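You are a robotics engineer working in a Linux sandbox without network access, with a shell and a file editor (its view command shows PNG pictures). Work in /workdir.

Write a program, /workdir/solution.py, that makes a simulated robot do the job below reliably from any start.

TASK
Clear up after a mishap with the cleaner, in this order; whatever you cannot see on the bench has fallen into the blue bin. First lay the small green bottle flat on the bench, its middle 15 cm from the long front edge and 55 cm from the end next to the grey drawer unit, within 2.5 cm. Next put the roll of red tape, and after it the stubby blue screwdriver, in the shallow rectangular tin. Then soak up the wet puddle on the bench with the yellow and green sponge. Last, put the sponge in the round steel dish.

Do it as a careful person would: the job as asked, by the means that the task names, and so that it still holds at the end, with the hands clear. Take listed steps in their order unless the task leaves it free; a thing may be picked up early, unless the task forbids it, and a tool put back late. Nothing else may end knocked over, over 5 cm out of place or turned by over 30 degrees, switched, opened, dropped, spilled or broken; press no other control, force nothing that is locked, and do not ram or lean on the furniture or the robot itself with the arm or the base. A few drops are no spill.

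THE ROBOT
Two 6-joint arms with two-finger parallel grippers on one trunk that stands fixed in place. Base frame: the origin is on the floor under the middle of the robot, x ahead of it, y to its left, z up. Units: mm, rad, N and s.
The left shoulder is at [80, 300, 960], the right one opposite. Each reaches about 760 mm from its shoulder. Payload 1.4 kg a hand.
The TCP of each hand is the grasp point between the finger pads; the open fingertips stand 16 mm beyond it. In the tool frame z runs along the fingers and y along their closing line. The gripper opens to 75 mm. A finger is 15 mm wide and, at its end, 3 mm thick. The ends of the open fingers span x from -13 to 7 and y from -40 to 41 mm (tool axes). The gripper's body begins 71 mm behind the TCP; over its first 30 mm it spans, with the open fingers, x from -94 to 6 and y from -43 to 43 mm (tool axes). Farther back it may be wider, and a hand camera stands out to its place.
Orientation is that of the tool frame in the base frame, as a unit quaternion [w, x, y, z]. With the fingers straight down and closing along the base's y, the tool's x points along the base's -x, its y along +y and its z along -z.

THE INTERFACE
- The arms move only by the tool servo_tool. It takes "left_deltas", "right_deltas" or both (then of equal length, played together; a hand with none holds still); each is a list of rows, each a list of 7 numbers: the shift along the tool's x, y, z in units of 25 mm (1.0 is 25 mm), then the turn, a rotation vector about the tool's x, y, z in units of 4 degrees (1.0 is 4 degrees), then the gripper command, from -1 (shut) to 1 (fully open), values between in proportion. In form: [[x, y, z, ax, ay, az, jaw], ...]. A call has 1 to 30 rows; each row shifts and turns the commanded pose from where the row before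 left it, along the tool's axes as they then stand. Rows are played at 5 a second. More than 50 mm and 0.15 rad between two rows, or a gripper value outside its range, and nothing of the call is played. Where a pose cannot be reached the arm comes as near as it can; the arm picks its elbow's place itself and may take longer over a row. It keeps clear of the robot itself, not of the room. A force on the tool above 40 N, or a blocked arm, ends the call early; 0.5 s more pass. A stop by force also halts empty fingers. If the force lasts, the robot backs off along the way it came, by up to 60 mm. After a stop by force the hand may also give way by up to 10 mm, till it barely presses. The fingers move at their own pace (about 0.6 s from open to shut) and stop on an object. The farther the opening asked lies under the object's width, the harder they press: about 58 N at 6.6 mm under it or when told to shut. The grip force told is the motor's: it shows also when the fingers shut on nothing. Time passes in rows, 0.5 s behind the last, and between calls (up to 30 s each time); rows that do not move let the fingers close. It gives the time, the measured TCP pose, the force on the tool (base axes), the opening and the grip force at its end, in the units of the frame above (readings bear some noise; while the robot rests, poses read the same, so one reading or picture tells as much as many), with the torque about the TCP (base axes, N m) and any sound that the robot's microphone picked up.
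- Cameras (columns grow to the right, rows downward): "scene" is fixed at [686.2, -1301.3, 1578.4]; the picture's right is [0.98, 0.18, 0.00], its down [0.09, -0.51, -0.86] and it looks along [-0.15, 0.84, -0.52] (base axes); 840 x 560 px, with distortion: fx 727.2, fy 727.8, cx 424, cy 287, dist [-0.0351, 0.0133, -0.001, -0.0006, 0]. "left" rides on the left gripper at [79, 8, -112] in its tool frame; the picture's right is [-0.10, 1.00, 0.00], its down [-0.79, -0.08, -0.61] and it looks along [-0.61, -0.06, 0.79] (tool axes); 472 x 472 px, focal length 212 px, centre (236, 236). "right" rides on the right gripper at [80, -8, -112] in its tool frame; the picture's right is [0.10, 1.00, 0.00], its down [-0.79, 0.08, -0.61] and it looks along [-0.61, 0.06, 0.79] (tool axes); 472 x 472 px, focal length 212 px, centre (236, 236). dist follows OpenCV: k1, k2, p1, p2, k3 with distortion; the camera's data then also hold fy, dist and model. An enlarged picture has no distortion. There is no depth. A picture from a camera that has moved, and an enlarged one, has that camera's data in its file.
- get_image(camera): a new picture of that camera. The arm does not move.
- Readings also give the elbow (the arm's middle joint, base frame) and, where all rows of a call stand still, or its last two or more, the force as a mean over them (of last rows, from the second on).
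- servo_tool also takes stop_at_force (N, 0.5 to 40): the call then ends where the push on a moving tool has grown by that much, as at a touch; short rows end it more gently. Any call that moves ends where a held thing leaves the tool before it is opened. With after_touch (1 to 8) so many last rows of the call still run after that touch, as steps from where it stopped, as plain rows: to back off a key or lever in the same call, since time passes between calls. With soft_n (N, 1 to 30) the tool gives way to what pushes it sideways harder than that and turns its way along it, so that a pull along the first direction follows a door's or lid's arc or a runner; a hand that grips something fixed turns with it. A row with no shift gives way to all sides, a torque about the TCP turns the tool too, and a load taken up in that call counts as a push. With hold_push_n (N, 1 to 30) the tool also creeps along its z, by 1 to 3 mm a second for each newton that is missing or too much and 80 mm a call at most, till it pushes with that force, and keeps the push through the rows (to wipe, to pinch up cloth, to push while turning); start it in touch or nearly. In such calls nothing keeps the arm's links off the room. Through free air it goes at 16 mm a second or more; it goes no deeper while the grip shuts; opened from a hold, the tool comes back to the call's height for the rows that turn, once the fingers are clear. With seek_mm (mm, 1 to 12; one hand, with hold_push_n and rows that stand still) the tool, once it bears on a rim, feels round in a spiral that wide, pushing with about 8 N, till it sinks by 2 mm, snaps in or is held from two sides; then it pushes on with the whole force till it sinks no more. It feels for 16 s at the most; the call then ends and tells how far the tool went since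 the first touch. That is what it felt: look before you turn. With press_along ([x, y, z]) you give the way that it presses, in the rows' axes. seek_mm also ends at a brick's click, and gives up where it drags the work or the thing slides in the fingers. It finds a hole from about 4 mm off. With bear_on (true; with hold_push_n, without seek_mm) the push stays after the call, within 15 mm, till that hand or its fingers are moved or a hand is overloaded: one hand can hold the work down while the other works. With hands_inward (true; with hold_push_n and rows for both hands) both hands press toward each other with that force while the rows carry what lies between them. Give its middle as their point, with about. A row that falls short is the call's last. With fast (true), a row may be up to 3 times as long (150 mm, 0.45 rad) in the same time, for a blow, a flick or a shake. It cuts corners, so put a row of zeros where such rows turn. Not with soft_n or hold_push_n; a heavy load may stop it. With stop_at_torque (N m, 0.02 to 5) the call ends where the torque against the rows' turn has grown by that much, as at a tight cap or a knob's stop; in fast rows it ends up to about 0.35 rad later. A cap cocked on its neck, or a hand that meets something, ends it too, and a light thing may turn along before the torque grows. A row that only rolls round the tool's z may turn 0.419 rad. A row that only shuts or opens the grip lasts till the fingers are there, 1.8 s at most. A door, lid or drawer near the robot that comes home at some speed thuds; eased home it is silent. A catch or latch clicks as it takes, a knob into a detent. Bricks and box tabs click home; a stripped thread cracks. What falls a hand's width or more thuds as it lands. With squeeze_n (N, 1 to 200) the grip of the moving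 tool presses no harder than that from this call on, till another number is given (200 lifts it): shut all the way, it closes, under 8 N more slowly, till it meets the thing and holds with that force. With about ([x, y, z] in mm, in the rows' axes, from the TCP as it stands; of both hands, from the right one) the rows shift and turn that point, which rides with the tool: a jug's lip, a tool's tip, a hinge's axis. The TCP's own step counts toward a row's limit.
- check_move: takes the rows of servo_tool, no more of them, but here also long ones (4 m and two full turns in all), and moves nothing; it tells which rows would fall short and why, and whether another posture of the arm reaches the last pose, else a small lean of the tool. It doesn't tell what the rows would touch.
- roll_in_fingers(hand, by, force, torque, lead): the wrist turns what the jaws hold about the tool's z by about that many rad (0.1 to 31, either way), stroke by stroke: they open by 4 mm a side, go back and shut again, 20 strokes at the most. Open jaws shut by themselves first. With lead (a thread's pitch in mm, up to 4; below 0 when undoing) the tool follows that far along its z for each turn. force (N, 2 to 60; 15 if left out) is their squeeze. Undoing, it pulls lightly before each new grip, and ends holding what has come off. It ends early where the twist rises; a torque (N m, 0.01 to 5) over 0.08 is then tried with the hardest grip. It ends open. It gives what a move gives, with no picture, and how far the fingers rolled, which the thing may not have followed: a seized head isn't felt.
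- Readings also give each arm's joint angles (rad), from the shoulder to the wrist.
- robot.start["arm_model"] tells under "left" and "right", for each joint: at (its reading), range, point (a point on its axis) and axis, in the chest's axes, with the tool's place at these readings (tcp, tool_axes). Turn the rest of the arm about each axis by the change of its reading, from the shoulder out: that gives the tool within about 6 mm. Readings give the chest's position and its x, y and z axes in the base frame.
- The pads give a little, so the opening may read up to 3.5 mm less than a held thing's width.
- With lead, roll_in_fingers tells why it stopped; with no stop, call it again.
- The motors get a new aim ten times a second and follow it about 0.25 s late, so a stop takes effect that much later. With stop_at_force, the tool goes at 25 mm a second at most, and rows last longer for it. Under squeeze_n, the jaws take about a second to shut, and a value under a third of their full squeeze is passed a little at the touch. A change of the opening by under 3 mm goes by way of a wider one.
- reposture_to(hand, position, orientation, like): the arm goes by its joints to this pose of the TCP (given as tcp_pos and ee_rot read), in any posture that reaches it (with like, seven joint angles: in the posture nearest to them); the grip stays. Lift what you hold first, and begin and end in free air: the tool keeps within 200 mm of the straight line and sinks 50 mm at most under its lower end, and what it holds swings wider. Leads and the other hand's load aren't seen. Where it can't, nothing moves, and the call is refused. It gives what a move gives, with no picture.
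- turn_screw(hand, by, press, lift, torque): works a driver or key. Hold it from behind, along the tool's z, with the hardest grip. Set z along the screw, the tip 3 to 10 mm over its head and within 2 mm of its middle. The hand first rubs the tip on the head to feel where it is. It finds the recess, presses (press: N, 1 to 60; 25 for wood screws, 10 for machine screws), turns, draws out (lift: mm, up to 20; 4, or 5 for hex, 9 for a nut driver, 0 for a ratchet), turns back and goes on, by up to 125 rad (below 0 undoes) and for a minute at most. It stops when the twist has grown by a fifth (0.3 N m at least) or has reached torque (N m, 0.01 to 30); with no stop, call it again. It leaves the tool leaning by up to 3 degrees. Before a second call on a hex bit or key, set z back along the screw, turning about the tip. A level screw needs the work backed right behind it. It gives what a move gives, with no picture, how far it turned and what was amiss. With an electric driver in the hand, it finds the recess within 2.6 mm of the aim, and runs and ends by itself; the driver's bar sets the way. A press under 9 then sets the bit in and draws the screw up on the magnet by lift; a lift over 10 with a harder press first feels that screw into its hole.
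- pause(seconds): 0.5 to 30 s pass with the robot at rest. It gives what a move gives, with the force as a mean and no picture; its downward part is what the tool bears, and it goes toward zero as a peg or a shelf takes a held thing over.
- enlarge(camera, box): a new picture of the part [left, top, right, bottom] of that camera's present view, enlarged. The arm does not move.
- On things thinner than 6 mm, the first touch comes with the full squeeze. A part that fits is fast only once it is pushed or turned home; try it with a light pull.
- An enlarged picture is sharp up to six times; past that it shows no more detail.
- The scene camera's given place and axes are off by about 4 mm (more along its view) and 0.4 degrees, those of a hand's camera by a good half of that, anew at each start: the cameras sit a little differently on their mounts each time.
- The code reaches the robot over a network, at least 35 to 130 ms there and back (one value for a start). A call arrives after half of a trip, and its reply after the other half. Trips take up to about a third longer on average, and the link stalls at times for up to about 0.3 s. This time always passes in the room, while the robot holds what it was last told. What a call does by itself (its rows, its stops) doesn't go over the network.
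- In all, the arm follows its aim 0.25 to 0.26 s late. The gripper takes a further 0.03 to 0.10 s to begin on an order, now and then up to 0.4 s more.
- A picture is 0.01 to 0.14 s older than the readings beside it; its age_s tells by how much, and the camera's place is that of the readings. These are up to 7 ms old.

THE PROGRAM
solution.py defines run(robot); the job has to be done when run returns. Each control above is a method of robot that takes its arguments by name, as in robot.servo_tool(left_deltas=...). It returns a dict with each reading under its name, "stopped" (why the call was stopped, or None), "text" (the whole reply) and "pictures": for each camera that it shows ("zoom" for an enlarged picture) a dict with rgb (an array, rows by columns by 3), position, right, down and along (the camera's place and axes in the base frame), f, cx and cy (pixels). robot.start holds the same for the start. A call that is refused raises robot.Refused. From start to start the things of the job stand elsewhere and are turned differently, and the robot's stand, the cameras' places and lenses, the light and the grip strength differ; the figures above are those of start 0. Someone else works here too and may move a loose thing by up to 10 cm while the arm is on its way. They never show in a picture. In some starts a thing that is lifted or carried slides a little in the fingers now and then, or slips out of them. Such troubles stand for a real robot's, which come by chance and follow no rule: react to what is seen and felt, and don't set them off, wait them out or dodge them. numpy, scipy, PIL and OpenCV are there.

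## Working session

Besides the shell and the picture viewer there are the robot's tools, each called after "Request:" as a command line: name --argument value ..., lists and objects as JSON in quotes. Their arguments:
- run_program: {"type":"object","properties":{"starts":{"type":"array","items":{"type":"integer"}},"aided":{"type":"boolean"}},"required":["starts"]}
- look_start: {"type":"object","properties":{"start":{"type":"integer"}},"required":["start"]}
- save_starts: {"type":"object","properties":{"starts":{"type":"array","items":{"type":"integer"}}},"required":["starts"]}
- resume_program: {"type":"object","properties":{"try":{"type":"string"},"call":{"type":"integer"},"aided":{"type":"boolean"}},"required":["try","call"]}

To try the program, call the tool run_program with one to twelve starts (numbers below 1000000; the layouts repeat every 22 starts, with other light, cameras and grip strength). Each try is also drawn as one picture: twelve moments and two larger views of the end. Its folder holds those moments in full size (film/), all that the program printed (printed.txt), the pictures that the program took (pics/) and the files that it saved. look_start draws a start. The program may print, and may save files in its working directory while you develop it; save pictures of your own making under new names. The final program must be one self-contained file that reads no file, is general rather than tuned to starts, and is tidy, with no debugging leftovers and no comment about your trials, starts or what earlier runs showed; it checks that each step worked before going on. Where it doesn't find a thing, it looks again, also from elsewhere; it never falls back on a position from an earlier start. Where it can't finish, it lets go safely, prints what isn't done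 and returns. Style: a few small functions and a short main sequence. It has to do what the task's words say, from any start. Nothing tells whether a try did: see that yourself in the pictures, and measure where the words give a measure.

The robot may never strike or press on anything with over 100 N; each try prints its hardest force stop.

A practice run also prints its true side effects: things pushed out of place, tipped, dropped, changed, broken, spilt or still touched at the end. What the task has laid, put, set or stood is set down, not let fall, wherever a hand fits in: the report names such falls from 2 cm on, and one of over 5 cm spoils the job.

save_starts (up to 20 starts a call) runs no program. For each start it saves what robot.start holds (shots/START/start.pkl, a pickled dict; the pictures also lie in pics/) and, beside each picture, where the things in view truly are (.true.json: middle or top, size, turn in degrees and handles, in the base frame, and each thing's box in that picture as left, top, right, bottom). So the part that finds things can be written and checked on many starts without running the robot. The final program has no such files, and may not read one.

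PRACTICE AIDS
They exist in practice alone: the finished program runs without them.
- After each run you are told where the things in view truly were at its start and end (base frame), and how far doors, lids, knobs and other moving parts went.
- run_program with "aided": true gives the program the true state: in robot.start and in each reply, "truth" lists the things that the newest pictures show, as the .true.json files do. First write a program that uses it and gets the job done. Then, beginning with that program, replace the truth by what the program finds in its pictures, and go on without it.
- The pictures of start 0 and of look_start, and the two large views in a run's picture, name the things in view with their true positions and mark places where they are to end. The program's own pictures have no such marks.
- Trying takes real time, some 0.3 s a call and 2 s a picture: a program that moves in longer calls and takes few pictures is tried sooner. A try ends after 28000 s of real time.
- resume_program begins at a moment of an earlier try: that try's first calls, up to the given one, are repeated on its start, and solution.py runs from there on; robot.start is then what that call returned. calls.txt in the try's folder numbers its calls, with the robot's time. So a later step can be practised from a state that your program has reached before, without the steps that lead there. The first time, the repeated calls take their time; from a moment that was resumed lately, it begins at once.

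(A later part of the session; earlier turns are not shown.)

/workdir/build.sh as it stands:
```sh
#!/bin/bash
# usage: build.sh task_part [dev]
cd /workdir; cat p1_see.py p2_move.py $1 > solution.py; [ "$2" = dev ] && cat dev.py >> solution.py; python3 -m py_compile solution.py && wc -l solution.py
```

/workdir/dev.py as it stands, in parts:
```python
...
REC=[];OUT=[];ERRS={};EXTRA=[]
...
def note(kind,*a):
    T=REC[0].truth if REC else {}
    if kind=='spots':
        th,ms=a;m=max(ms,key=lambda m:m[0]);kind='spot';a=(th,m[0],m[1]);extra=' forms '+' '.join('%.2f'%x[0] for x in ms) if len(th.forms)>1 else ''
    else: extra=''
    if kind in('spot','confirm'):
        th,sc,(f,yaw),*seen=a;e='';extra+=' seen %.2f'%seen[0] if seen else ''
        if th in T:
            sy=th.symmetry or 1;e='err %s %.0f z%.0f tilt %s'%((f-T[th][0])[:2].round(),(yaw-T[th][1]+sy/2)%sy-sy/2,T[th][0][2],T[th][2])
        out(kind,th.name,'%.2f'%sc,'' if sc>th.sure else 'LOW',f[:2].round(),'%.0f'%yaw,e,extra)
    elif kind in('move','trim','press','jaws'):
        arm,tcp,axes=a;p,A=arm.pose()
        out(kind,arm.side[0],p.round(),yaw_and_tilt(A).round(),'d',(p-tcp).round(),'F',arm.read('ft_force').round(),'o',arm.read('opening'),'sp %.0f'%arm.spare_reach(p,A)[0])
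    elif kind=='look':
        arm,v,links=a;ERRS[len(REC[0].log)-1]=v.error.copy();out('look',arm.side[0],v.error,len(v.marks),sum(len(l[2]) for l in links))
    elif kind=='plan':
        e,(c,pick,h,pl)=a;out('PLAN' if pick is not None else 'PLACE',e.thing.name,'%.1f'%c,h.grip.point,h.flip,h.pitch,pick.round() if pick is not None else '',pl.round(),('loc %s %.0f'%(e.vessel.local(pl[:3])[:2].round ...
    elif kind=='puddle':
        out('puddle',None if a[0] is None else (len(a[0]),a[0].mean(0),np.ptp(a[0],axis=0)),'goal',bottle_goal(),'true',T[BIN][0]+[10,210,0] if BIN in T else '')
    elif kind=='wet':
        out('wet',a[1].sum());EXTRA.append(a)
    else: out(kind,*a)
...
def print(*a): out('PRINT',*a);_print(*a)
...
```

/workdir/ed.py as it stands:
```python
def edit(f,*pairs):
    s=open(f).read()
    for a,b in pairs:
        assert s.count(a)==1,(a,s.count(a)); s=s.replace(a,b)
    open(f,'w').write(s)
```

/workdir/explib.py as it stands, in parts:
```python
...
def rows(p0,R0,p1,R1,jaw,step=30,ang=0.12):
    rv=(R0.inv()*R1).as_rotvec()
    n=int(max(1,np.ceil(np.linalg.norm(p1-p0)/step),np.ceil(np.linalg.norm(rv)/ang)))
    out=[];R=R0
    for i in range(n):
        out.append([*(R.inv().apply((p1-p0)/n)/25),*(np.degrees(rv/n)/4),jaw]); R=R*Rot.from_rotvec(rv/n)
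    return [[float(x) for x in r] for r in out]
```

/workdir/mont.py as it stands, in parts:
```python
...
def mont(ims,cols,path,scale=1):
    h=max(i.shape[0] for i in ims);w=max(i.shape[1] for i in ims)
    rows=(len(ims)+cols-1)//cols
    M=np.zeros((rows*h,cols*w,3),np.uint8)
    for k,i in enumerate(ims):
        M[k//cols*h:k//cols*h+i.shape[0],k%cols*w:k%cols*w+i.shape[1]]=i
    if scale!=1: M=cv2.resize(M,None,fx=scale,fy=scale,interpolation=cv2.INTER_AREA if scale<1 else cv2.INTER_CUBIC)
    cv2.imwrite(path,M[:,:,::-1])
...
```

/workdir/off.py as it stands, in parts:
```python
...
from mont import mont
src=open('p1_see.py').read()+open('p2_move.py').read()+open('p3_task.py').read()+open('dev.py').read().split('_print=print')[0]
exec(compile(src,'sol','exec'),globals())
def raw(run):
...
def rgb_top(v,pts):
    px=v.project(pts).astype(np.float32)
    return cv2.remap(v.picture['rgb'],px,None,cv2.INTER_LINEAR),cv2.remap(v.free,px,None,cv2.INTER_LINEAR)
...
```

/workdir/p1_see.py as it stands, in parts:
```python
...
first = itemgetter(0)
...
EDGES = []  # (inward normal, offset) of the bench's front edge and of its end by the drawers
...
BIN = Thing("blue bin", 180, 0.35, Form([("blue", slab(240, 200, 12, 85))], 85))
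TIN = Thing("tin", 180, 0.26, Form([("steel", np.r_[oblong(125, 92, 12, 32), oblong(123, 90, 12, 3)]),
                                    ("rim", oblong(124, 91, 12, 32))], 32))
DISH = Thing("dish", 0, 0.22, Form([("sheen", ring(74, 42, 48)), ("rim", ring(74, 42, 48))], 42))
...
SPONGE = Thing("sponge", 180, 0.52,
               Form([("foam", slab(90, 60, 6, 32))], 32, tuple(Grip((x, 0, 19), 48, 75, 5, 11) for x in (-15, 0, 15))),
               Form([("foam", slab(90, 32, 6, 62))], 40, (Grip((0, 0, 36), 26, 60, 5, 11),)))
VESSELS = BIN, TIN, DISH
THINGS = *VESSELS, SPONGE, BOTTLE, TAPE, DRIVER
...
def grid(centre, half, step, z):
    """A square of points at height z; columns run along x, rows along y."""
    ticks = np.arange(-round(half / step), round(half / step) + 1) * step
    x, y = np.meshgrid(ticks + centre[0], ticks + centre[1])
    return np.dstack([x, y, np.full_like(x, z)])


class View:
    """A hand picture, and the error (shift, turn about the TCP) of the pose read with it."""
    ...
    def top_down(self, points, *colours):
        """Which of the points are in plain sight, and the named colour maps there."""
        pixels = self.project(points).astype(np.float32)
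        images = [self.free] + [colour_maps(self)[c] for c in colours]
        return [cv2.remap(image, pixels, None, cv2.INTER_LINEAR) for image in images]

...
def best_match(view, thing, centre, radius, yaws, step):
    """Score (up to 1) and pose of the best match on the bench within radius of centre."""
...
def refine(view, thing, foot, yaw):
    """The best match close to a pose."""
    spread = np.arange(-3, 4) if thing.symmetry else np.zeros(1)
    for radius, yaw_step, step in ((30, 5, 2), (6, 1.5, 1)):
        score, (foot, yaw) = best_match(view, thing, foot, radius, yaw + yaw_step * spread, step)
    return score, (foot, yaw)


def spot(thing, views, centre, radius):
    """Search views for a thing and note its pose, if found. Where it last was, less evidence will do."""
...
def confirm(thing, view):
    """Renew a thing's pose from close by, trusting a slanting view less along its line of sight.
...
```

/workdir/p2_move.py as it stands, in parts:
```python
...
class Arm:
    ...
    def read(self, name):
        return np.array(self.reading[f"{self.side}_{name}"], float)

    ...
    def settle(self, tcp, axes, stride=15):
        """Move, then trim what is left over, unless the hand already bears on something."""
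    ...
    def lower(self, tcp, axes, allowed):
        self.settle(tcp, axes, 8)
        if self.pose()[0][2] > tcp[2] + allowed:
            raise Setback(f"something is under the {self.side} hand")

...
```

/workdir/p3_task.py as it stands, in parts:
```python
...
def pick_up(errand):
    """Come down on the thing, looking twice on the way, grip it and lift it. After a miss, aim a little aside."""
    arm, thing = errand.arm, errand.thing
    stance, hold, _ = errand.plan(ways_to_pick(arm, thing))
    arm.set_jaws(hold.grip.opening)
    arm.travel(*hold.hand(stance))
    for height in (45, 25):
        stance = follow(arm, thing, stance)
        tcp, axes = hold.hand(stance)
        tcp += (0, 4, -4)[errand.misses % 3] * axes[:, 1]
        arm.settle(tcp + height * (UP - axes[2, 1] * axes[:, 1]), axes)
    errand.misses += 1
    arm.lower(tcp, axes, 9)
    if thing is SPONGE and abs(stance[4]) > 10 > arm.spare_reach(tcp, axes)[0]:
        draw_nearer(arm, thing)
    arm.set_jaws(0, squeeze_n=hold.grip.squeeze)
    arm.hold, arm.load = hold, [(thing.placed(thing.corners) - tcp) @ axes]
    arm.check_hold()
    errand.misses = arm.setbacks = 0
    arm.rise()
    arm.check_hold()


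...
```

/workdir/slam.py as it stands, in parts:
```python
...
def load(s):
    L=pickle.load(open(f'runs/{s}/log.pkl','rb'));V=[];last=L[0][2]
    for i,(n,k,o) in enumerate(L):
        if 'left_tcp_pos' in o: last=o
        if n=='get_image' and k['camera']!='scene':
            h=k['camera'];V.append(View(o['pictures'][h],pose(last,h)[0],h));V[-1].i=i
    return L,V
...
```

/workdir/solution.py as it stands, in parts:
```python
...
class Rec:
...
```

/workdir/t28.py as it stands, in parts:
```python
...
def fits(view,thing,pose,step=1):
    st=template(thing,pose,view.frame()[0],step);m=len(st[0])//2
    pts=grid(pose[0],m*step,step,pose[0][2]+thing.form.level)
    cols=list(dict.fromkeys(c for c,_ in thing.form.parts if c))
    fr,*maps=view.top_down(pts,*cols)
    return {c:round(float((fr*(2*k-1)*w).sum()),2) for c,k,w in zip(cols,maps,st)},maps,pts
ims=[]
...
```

View /workdir/v/show.png

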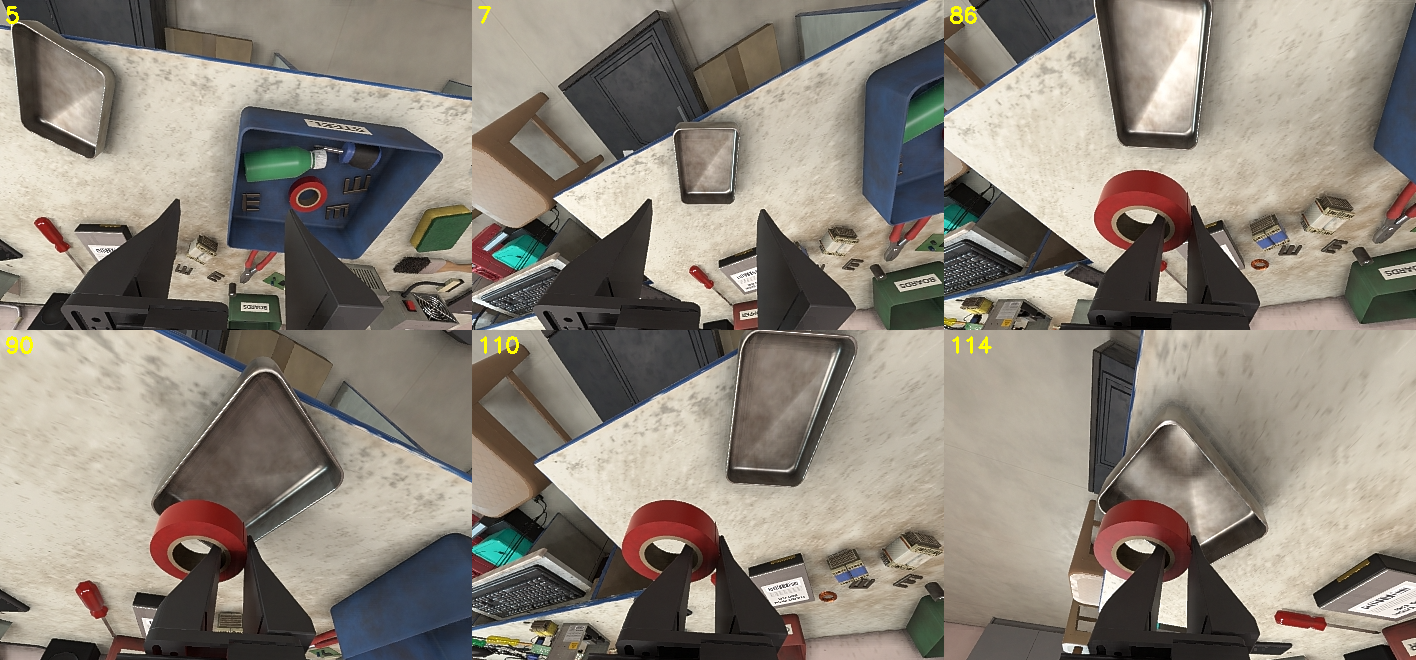

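```bash
cd /workdir && export OMP_NUM_THREADS=1 OPENBLAS_NUM_THREADS=1 && cat > t32.py <<'E'
from off import *
exec(open('t28.py').read().split('ims=[]')[0].split('\n',1)[1])
run='017_start21';R={r.i:r for r in raw(run)};ERR,_,E6=pickle.load(open(f'runs/{run}/errs.pkl','rb'));ERR.update(zip(sorted(R)[:6],E6));ims=[]
for i in (5,7,86,110,114):
    r=R[i]
    for th in VESSELS:
        c=R[86].T[th];th.pose=(np.r_[c[0][:2],760],c[1])
    B=BIN.pose[0];EDGES[:]=[(np.array([1.,0,0]),B[0]-140),(np.array([0,-1.,0]),-(B[1]+760))]
    v=View(r.picture,r.tcp,r.bodies,None,ERR[i],[])
    sc,pose=refine(v,TIN,*TIN.pose);print(i,round(sc,2),pose,fits(v,TIN,pose)[0])
    sc,pose=refine(v,TIN,np.array([459,-519,760.]),64);print('   false',round(sc,2),pose,fits(v,TIN,pose)[0])
    sc,pose=best_match(v,TIN,TIN.pose[0],150,np.arange(0,180,10),3);print('   coarse',round(sc,2),pose)
    pts=grid(TIN.pose[0],100,.75,792);rgb=rgb_top(v,pts)[0];_,*maps=v.top_down(pts,'steel','rim')
    ims.append(np.vstack([rgb]+[(np.dstack([m]*3)*255).astype(np.uint8) for m in maps]))
mont(ims,5,'v/show.png',1.0)
E
python3 t32.py
```

```text
5 0.56 (array([ 437., -526.,  760.]), np.float64(-25.0)) {'steel': 0.51, 'rim': 0.6}
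   false 0.31 (array([ 459., -518.,  760.]), np.float64(65.5)) {'steel': 0.37, 'rim': 0.25}
   coarse 0.31 (array([ 437., -525.,  760.]), np.int64(160))
7 0.43 (array([ 437., -527.,  760.]), np.float64(-25.0)) {'steel': 0.58, 'rim': 0.33}
   false 0.26 (array([ 459., -520.,  760.]), np.float64(64.0)) {'steel': 0.35, 'rim': 0.19}
   coarse 0.3 (array([ 437., -528.,  760.]), np.int64(150))
86 0.37 (array([ 437., -527.,  760.]), np.float64(-25.0)) {'steel': 0.39, 'rim': 0.35}
   false 0.29 (array([ 459., -519.,  760.]), np.float64(64.0)) {'steel': 0.37, 'rim': 0.23}
   coarse 0.21 (array([ 437., -525.,  760.]), np.int64(160))
110 0.54 (array([ 438., -528.,  760.]), np.float64(-25.0)) {'steel': 0.62, 'rim': 0.47}
   false 0.26 (array([ 460., -519.,  760.]), np.float64(64.0)) {'steel': 0.31, 'rim': 0.22}
   coarse 0.34 (array([ 437., -528.,  760.]), np.int64(160))
114 0.23 (array([ 437., -527.,  760.]), np.float64(-25.0)) {'steel': 0.19, 'rim': 0.29}
   false 0.16 (array([ 445., -549.,  760.]), np.float64(64.0)) {'steel': 0.15, 'rim': 0.16}
   coarse 0.18 (array([ 392., -624.,  760.]), np.int64(80))
```

View /workdir/v/show.png

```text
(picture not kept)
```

```bash
cd /workdir && export OMP_NUM_THREADS=1 OPENBLAS_NUM_THREADS=1 && sed -n '/^def best_match/,/^def confirm/p' p1_see.py && grep -n "best_match" p*.py && sed -n '/def settle/,/def rise/p' p2_move.py
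```

```text
def best_match(view, thing, centre, radius, yaws, step):
    """Score (up to 1) and pose of the best match on the bench within radius of centre."""
    foot = np.array([centre[0], centre[1], BENCH_Z if thing in VESSELS else support_z(centre)])
    stencils = [template(thing, (foot, yaw), view.frame()[0], step) for yaw in yaws]
    margin, reach = max(len(s[0]) for s in stencils) // 2, round(radius / step)
    points = grid(foot, (margin + reach) * step, step, foot[2] + thing.form.level)
    _, *maps = view.top_down(points, *dict.fromkeys(colour for colour, _ in thing.form.parts if colour))
    free = in_sight(view, thing, points)
    votes, on_bench = [free * (2 * m - 1) for m in maps], inset(points[margin:-margin, margin:-margin]) > 0
    results = []
    for yaw, stencil in zip(yaws, stencils):
        cut = slice(margin - len(stencil[0]) // 2, len(free) - margin + len(stencil[0]) // 2)
        fits = [cv2.matchTemplate(vote[cut, cut], weights, cv2.TM_CCORR) for vote, weights in zip(votes, stencil)]
        _, score, _, at = cv2.minMaxLoc(np.prod(np.clip(fits, 0.03, 1), 0) ** (1 / len(fits)) * on_bench)
        results.append((score, (foot + np.append(np.array(at) - reach, 0) * step, yaw)))
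    return max(results, key=first)


def refine(view, thing, foot, yaw):
    """The best match close to a pose."""
    spread = np.arange(-3, 4) if thing.symmetry else np.zeros(1)
    for radius, yaw_step, step in ((30, 5, 2), (6, 1.5, 1)):
        score, (foot, yaw) = best_match(view, thing, foot, radius, yaw + yaw_step * spread, step)
    return score, (foot, yaw)


def spot(thing, views, centre, radius):
    """Search views for a thing and note its pose, if found. Where it last was, less evidence will do."""
    yaws = np.arange(0, thing.symmetry or 1, 10) + (thing.pose[1] - thing.symmetry / 2 if thing.pose else 0)
    last, matches = (thing.sure, thing.pose, thing.form), []
    for thing.form, view in product(thing.forms, views):
        favour = 1 if thing.form is thing.forms[0] else 0.9
        score, pose = refine(view, thing, *best_match(view, thing, centre, radius, yaws, 3)[1])
        matches.append((favour * score, pose, thing.form))
        if thing.pose:
            score, pose = refine(view, thing, *thing.pose)
            stayed = np.linalg.norm(pose[0] - thing.pose[0]) < 28
            matches.append((favour * score + 0.55 * stayed * thing.sure, pose, thing.form))
    note("spots", thing, matches)
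    best = score, (foot, _), _ = max(matches, key=first)
    _, thing.pose, thing.form = max(last, best, key=first)
    thing.glimpse = foot if 0.6 < score / thing.sure <= 1 else None
    return score > thing.sure


def confirm(thing, view):
p1_see.py:313:def best_match(view, thing, centre, radius, yaws, step):
p1_see.py:335:        score, (foot, yaw) = best_match(view, thing, foot, radius, yaw + yaw_step * spread, step)
p1_see.py:345:        score, pose = refine(view, thing, *best_match(view, thing, centre, radius, yaws, 3)[1])
    def settle(self, tcp, axes, stride=15):
        """Move, then trim what is left over, unless the hand already bears on something."""
        self.move(tcp, axes, stride)
        for _ in range(4):
            left = self.pose()[0] - tcp
            if np.linalg.norm(left / [2, 2, 3]) < 1 or (left[2] > 0 and self.read("ft_force")[2] > 4.5):
                break
            self.play([self.step(self.pose(), (tcp, self.within_reach(tcp, axes))) / 2] * 2, damping=1.0)
            note("trim", self, tcp, axes)

    def lower(self, tcp, axes, allowed):
        self.settle(tcp, axes, 8)
        if self.pose()[0][2] > tcp[2] + allowed:
            raise Setback(f"something is under the {self.side} hand")

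    def rise(self):
```

```bash
cd /workdir && export OMP_NUM_THREADS=1 OPENBLAS_NUM_THREADS=1 && cat > e2.py <<'E'
from ed import edit
s=open('p1_see.py').read()
a=s.index('def spot(');b=s.index('def confirm(')
new='''def spot(thing, views, centre, radius):
    """Search views for a thing and note its pose, if found. Where it last was, less evidence will do."""
    last, last_form, matches = thing.pose, thing.form, []
    yaws = np.arange(0, thing.symmetry or 1, 10) + (last[1] - thing.symmetry / 2 if last else 0)
    for thing.form, view in product(thing.forms, views):
        leads = [pose for _, pose in best_matches(view, thing, centre, radius, yaws, 3)[:3]]
        for lead in filter(None, [last, *leads]):
            score, pose = refine(view, thing, *lead)
            score *= 1 if thing.form is thing.forms[0] else 0.9
            stayed = last and np.linalg.norm(pose[0] - last[0]) < 28
            matches.append(((score > thing.sure * (0.45 if stayed else 1), score), pose, thing.form))
    note("spots", thing, matches)
    (found, score), pose, form = max(matches, key=first)
    thing.pose, thing.form = (pose, form) if found else (last, last_form)
    thing.glimpse = pose[0] if not found and score > 0.6 * thing.sure else None
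    return found


'''
open('p1_see.py','w').write(s[:a]+new+s[b:])
edit('p1_see.py',
('''def best_match(view, thing, centre, radius, yaws, step):
    """Score (up to 1) and pose of the best match on the bench within radius of centre."""''','''def best_matches(view, thing, centre, radius, yaws, step):
    """Score (up to 1) and pose of each yaw's best match within radius of centre, the best first."""'''),
('return max(results, key=first)','return sorted(results, key=first, reverse=True)'),
('best_match(view, thing, foot, radius, yaw + yaw_step * spread, step)','best_matches(view, thing, foot, radius, yaw + yaw_step * spread, step)[0]'))
edit('p2_move.py',
('''    def settle(self, tcp, axes, stride=15):
        """Move, then trim what is left over, unless the hand already bears on something."""''','''    def settle(self, tcp, axes, stride=15, touch=4.5):
        """Move, then trim what is left over, unless the hand bears on something with the force of a touch."""'''),
('self.read("ft_force")[2] > 4.5','self.read("ft_force")[2] > touch'),
('''    def lower(self, tcp, axes, allowed):
        self.settle(tcp, axes, 8)''','''    def lower(self, tcp, axes, allowed, **options):
        self.settle(tcp, axes, 8, **options)'''))
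edit('p3_task.py',('arm.lower(tcp, axes, 9)','arm.lower(tcp, axes, 9, touch=9 if thing is SPONGE else 4.5)'))
edit('dev.py',("""kind='spot';a=(th,m[0],m[1]);extra=' forms '+' '.join('%.2f'%x[0] for x in ms) if len(th.forms)>1 else ''""",
"""kind='spot';a=(th,m[0][1],m[1]);far=[x[0][1] for x in ms if np.linalg.norm(x[1][0]-m[1][0])>15 or (th.symmetry and 30<(x[1][1]-m[1][1])%th.symmetry<th.symmetry-30)];extra=' %s form %d rival %.2f'%('FOUND' if m[0][0] else 'MISSED',th.forms.index(m[2]),max(far,default=0))"""))
E
python3 e2.py && ./build.sh p3_task.py dev && cat > t33.py <<'E'
from off import *
for run in sorted(glob.glob(sys.argv[1])):
    run=run[5:]
    if not os.path.exists(f'runs/{run}/errs.pkl'):continue
    RR=raw(run);E6=pickle.load(open(f'runs/{run}/errs.pkl','rb'))[2];T=RR[5].T
    B=T[BIN][0];EDGES[:]=[(np.array([1.,0,0]),B[0]-140),(np.array([0,-1.,0]),-(B[1]+760))]
    V=[]
    for r,e in zip(RR[:6],E6): V.append(View(r.picture,r.tcp,r.bodies,None,e,V[:3]))
    for th in THINGS: th.pose=None;th.form=th.forms[0]
    REC[:]=[types.SimpleNamespace(truth=T,log=[0])];OUT.clear();t=time.time()
    for th,y,vs in ((BIN,-300,V[:3]),(TIN,-300,V[:3]),(DISH,300,V[3:]),(SPONGE,300,[V[0],*V[3:]])): spot(th,vs,np.array([460,y,760.]),330)
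    import re
    print(run,'%.0fs'%(time.time()-t),' | '.join(re.sub(r'spot |\s+\[.*?\] -?\d+ err| z\d+ tilt \w+| FOUND| form 0|blue ','',o[4:]) for o in OUT))
E
python3 t33.py 'runs/01[4-7]_*' | tr -s ' '
```

```text
1153 solution.py
014_start38 7s bin 0.69 [ 1. -1.] 0 rival 0.33 | tin 0.49 [ 0. -2.] -0 rival 0.29 | dish 0.41 [1. 3.] 0 rival 0.00 | sponge 0.81 [2. 1.] 1 rival 0.35
014_start44 7s bin 0.64 [6. 0.] 0 rival 0.37 | tin 0.38 [-1. 1.] 0 rival 0.22 | dish 0.34 [3. 0.] 0 rival 0.00 | sponge 0.39 LOW [-10. -11.] 83 MISSED rival 0.30
014_start47 6s bin 0.71 [ 0. -3.] 0 rival 0.33 | tin 0.37 [-3. -4.] 0 rival 0.24 | dish 0.57 [ 0. -4.] 0 rival 0.00 | sponge 0.79 [ 0. -4.] 1 rival 0.41
014_start49 6s bin 0.70 [ 1. -4.] 0 rival 0.31 | tin 0.55 [-1. -6.] 0 rival 0.25 | dish 0.43 [ 2. -1.] 0 rival 0.00 | sponge 0.67 [ 2. -2.] 1 rival 0.35
014_start54 6s bin 0.74 [1. 1.] 0 rival 0.37 | tin 0.34 [-1. -3.] 1 rival 0.24 | dish 0.33 [0. 2.] 0 rival 0.00 | sponge 0.77 [0. 1.] -0 rival 0.35
014_start66 6s bin 0.63 [6. 2.] -2 rival 0.37 | tin 0.39 [0. 3.] 0 rival 0.23 | dish 0.49 [3. 2.] 0 rival 0.00 | sponge 0.39 LOW [-10. -9.] 83 MISSED rival 0.35
015_start38 6s bin 0.69 [ 1. -1.] 0 rival 0.35 | tin 0.49 [ 0. -2.] -0 rival 0.30 | dish 0.39 [2. 1.] 0 rival 0.00 | sponge 0.82 [2. 0.] -1 rival 0.35
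015_start50 6s bin 0.67 [-1. 0.] -2 rival 0.37 | tin 0.58 [-3. 1.] 0 rival 0.29 | dish 0.46 [ 1. -2.] 0 rival 0.10 | sponge 0.56 [ 0. -1.] 0 rival 0.37
015_start52 6s bin 0.70 [ 3. -2.] 0 rival 0.34 | tin 0.49 [ 3. -3.] -0 rival 0.29 | dish 0.43 [0. 0.] 0 rival 0.00 | sponge 0.76 [ 2. -1.] -1 rival 0.39
015_start55 6s bin 0.69 [5. 2.] 0 rival 0.36 | tin 0.48 [3. 1.] -0 rival 0.27 | dish 0.37 [2. 4.] 0 rival 0.00 | sponge 0.71 [4. 4.] -1 rival 0.38
015_start56 7s bin 0.65 [1. 0.] -2 rival 0.33 | tin 0.55 [-3. 1.] -0 rival 0.25 | dish 0.55 [ 3. -4.] 0 rival 0.00 | sponge 0.69 [ 0. -3.] 1 rival 0.39
015_start57 6s bin 0.58 [-1. 0.] 0 rival 0.36 | tin 0.47 [-3. 1.] -2 rival 0.26 | dish 0.62 [-1. -1.] 0 rival 0.00 | sponge 0.78 [-2. 0.] 1 rival 0.38
015_start88 7s bin 0.66 [ 3. -2.] 0 rival 0.38 | tin 0.40 [-1. -3.] 2 rival 0.24 | dish 0.31 [ 0. -2.] 0 rival 0.00 | sponge 0.38 LOW [12. 7.] 76 MISSED rival 0.32
016_start1 7s bin 0.68 [ 4. -2.] 0 rival 0.33 | tin 0.41 [ 0. -5.] 0 rival 0.26 | dish 0.43 [4. 2.] 0 rival 0.00 | sponge 0.72 [4. 0.] 0 rival 0.37
016_start14 7s bin 0.69 [ 3. -1.] 0 rival 0.37 | tin 0.43 [ 0. -3.] -1 rival 0.31 | dish 0.28 [2. 2.] 0 rival 0.00 | sponge 0.63 [3. 1.] 3 rival 0.28
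016_start15 6s bin 0.70 [ 3. -1.] 0 rival 0.36 | tin 0.52 [ 1. -1.] 0 rival 0.28 | dish 0.16 LOW [ 3. -1.] 0 MISSED rival 0.00 | sponge 0.60 [ 3. -2.] -3 rival 0.37
016_start2 6s bin 0.69 [2. 2.] 0 rival 0.35 | tin 0.45 [1. 0.] 0 rival 0.23 | dish 0.55 [-1. 2.] 0 rival 0.00 | sponge 0.64 [1. 3.] -1 rival 0.36
016_start4 5s bin 0.72 [ 0. -2.] 0 rival 0.32 | tin 0.46 [ 0. -2.] 0 rival 0.22 | dish 0.31 [1. 1.] 0 rival 0.00 | sponge 0.70 [1. 1.] -2 rival 0.39
016_start50 4s bin 0.66 [0. 0.] -2 rival 0.37 | tin 0.58 [-3. 1.] 0 rival 0.29 | dish 0.44 [ 2. -2.] 0 rival 0.08 | sponge 0.59 [-1. -1.] -0 rival 0.37
016_start55 4s bin 0.69 [5. 2.] 0 rival 0.36 | tin 0.49 [3. 1.] -0 rival 0.26 | dish 0.37 [2. 4.] 0 rival 0.00 | sponge 0.41 LOW [3. 5.] 2 MISSED rival 0.38
017_start17 5s bin 0.68 [1. 1.] -2 rival 0.36 | tin 0.49 [-2. 2.] -0 rival 0.29 | dish 0.49 [2. 0.] 0 rival 0.00 | sponge 0.71 [0. 0.] -1 rival 0.46
017_start18 8s bin 0.71 [-1. 0.] 0 rival 0.36 | tin 0.49 [-2. -1.] 1 rival 0.25 | dish 0.48 [-3. 1.] 0 rival 0.00 | sponge 0.63 [-1. 1.] 2 rival 0.37
017_start19 8s bin 0.62 [2. 2.] 0 rival 0.36 | tin 0.49 [-1. 6.] 0 rival 0.27 | dish 0.57 [2. 0.] 0 rival 0.00 | sponge 0.81 [0. 1.] -0 rival 0.41
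017_start20 7s bin 0.69 [ 1. -2.] 0 rival 0.34 | tin 0.42 [ 0. -1.] -1 rival 0.32 | dish 0.37 [4. 3.] 0 rival 0.07 | sponge 0.63 [ 3. -1.] 1 rival 0.43
017_start21 8s bin 0.72 [ 0. -1.] 0 rival 0.34 | tin 0.56 [-3. -1.] 0 rival 0.30 | dish 0.37 [3. 3.] 0 rival 0.00 | sponge 0.61 [3. 1.] -1 rival 0.38
017_start29 8s bin 0.62 [ 3. -1.] 0 rival 0.36 | tin 0.43 [0. 1.] -1 rival 0.30 | dish 0.28 [1. 0.] 0 rival 0.00 | sponge 0.73 [2. 0.] 1 rival 0.37
017_start55 7s bin 0.70 [5. 1.] 0 rival 0.35 | tin 0.49 [3. 1.] -0 rival 0.27 | dish 0.38 [2. 4.] 0 rival 0.00 | sponge 0.40 LOW [4. 5.] 2 MISSED rival 0.35
```

```bash
cd /workdir && export OMP_NUM_THREADS=1 OPENBLAS_NUM_THREADS=1 && for r in runs/01[5-7]_*; do echo -n "${r#runs/}: $(grep -h 'spot dish\|confirm dish' $r/dev.txt | awk '{printf "%s%s ", substr($2,1,1), $4}')| "; done; echo; cat > t34.py <<'E'
from off import *
exec(open('t28.py').read().split('ims=[]')[0].split('\n',1)[1])
ims=[]
for run in sys.argv[1:]:
    R={r.i:r for r in raw(run)};ERR,_,E6=pickle.load(open(f'runs/{run}/errs.pkl','rb'));ERR.update(zip(sorted(R)[:6],E6))
    ids=sorted(R)[4:6]+[int(l.split()[0]) for l in open(f'runs/{run}/dev.txt') if ' dish ' in l][1:3]
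    for i in ids:
        r=R[i]
        for th in VESSELS:
            c=R[sorted(R)[5]].T[th];th.pose=(np.r_[c[0][:2],760],c[1])
        B=BIN.pose[0];EDGES[:]=[(np.array([1.,0,0]),B[0]-140),(np.array([0,-1.,0]),-(B[1]+760))]
        v=View(r.picture,r.tcp,r.bodies,None,ERR[i],[])
        sc,pose=refine(v,DISH,*DISH.pose);print(run,i,round(sc,2),(pose[0]-DISH.pose[0]).round(),fits(v,DISH,pose)[0])
        pts=grid(DISH.pose[0],110,1.4,802);rgb=rgb_top(v,pts)[0];_,*maps=v.top_down(pts,'sheen','rim')
        ims.append(np.hstack([rgb]+[(np.dstack([m]*3)*255).astype(np.uint8) for m in maps[:1]]))
mont(ims,4,'v/show.png',1.0)
E
python3 t34.py 016_start15 016_start14 017_start29 015_start88
```

```text
015_start38: s0.39 s0.44 c0.34 s0.53 | 015_start50: s0.46 | 015_start52: s0.43 s0.45 c0.40 s0.53 | 015_start55: s0.37 | 015_start56: s0.55 s0.44 c0.41 s0.58 | 015_start57: s0.62 s0.42 c0.37 s0.57 | 015_start88: s0.31 s0.48 c0.45 s0.54 | 016_start1: s0.43 s0.41 c0.35 s0.42 | 016_start14: s0.33 s0.39 c0.35 s0.50 | 016_start15: s0.53 s0.43 c0.40 s0.57 | 016_start2: s0.55 s0.41 c0.34 s0.53 | 016_start4: s0.39 s0.33 c0.29 s0.41 | 016_start50: s0.44 s0.43 c0.40 s0.58 | 016_start55: s0.37 | 017_start17: s0.49 s0.40 c0.42 s0.60 | 017_start18: s0.48 s0.45 c0.42 s0.54 | 017_start19: s0.57 s0.44 c0.39 s0.59 | 017_start20: s0.37 s0.45 c0.31 s0.51 | 017_start21: s0.37 s0.43 c0.27 s0.50 | 017_start29: s0.28 s0.47 c0.41 s0.50 | 017_start55: s0.38 s0.51 c0.40 s0.47 | 
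016_start15 12 0.53 [4. 0. 0.] {'sheen': 0.79, 'rim': 0.36}
016_start15 14 0.37 [3. 1. 0.] {'sheen': 0.63, 'rim': 0.21}
016_start15 191 0.35 [ 3. -1.  0.] {'sheen': 0.45, 'rim': 0.26}
016_start15 195 0.4 [3. 0. 0.] {'sheen': 0.49, 'rim': 0.33}
016_start14 12 0.33 [-3.  3.  0.] {'sheen': 0.55, 'rim': 0.2}
016_start14 14 0.28 [2. 2. 0.] {'sheen': 0.38, 'rim': 0.21}
016_start14 206 0.25 [0. 3. 0.] {'sheen': 0.5, 'rim': 0.12}
016_start14 211 0.35 [-1.  4.  0.] {'sheen': 0.51, 'rim': 0.24}
017_start29 12 0.27 [1. 1. 0.] {'sheen': 0.54, 'rim': 0.14}
017_start29 14 0.29 [1. 0. 0.] {'sheen': 0.37, 'rim': 0.22}
017_start29 222 0.38 [0. 1. 0.] {'sheen': 0.44, 'rim': 0.33}
017_start29 226 0.41 [0. 0. 0.] {'sheen': 0.5, 'rim': 0.34}
015_start88 12 0.3 [-1. -1.  0.] {'sheen': 0.49, 'rim': 0.19}
015_start88 14 0.31 [ 0. -2.  0.] {'sheen': 0.31, 'rim': 0.31}
015_start88 254 0.37 [-1. -2.  0.] {'sheen': 0.45, 'rim': 0.31}
015_start88 260 0.46 [-2. -2.  0.] {'sheen': 0.52, 'rim': 0.41}
```

View /workdir/v/show.png

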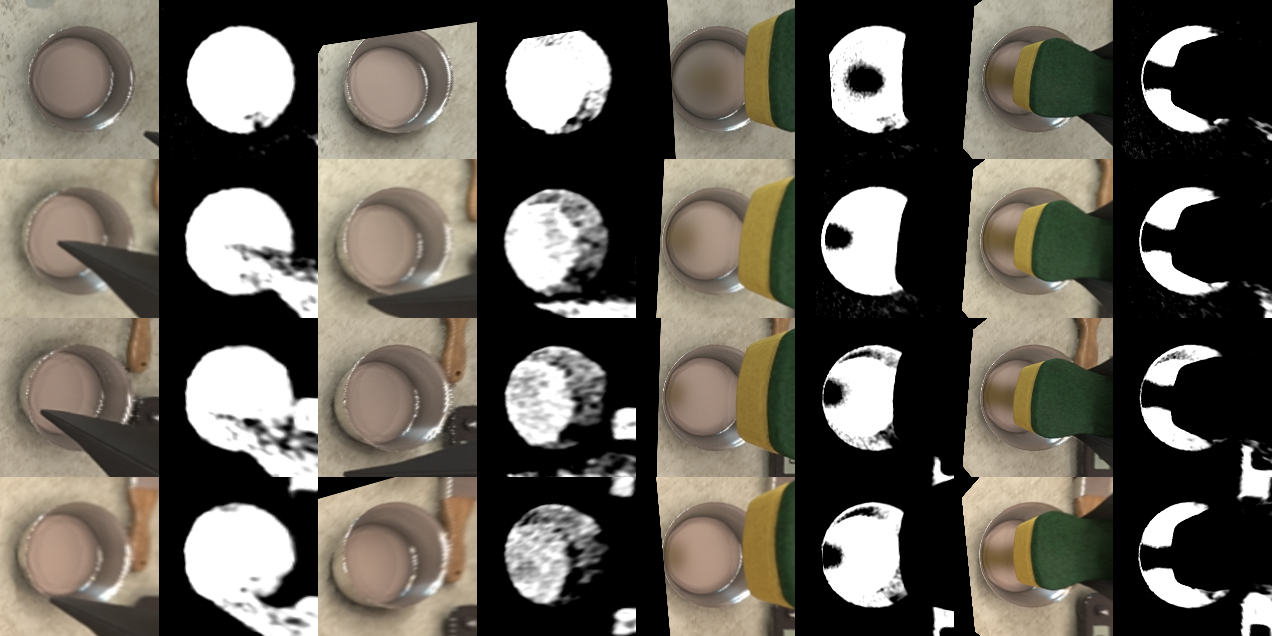

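```bash
cd /workdir && cat > drop.py <<'E'

# ======== practice only: let held things fall once, to exercise the recovery code
_getattr=Rec.__getattr__;DROP={}
def _ga(s,n):
    f=_getattr(s,n)
    if n!='servo_tool': return f
    def g(**k):
        h='left' if 'left_deltas' in k else 'right';rows=k[h+'_deltas'];last=[o for _,_,o in s.log if h+'_opening' in o][-1];w=last[h+'_opening']
        if not DROP:
            rng=np.random.default_rng(int(abs(s.start['pictures']['scene']['position'][0])*100))
            for name in rng.permutation(['sponge','bottle','tape','driver'])[:2]: DROP[name]=[rng.choice([1,2,2]),rng.uniform(.3,.9)]
        if rows[0][6]==-1 and np.abs(np.array(rows)[:,:3]).sum()>.5 and w>8:
            name='sponge' if h=='left' else 'tape' if w<24 else 'driver' if w<38 else 'bottle'
            if name in DROP:
                DROP[name][0]-=1
                if DROP[name][0]==-1:
                    m=max(1,int(len(rows)*DROP[name][1]));f(**{h+'_deltas':rows[:m]})
                    f(**{h+'_deltas':[[0]*6+[min((w+22)/37.5-1,1)]]*4});o=dict(f(**{h+'_deltas':[[0]*6+[-1]]}));print('DROPPED',name,np.round(o[h+'_tcp_pos']))
                    o['stopped']='practice drop';return o
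        return f(**k)
    return g
Rec.__getattr__=_ga
E
./build.sh p3_task.py dev && cat drop.py >> solution.py && python3 -m py_compile solution.py && python3 -c "
import pickle;s=pickle.load(open('shots/3/start.pkl','rb'));print(s['pictures']['scene']['position'])"
```

```text
1153 solution.py
[ 850.9  787.3 1411. ]
```

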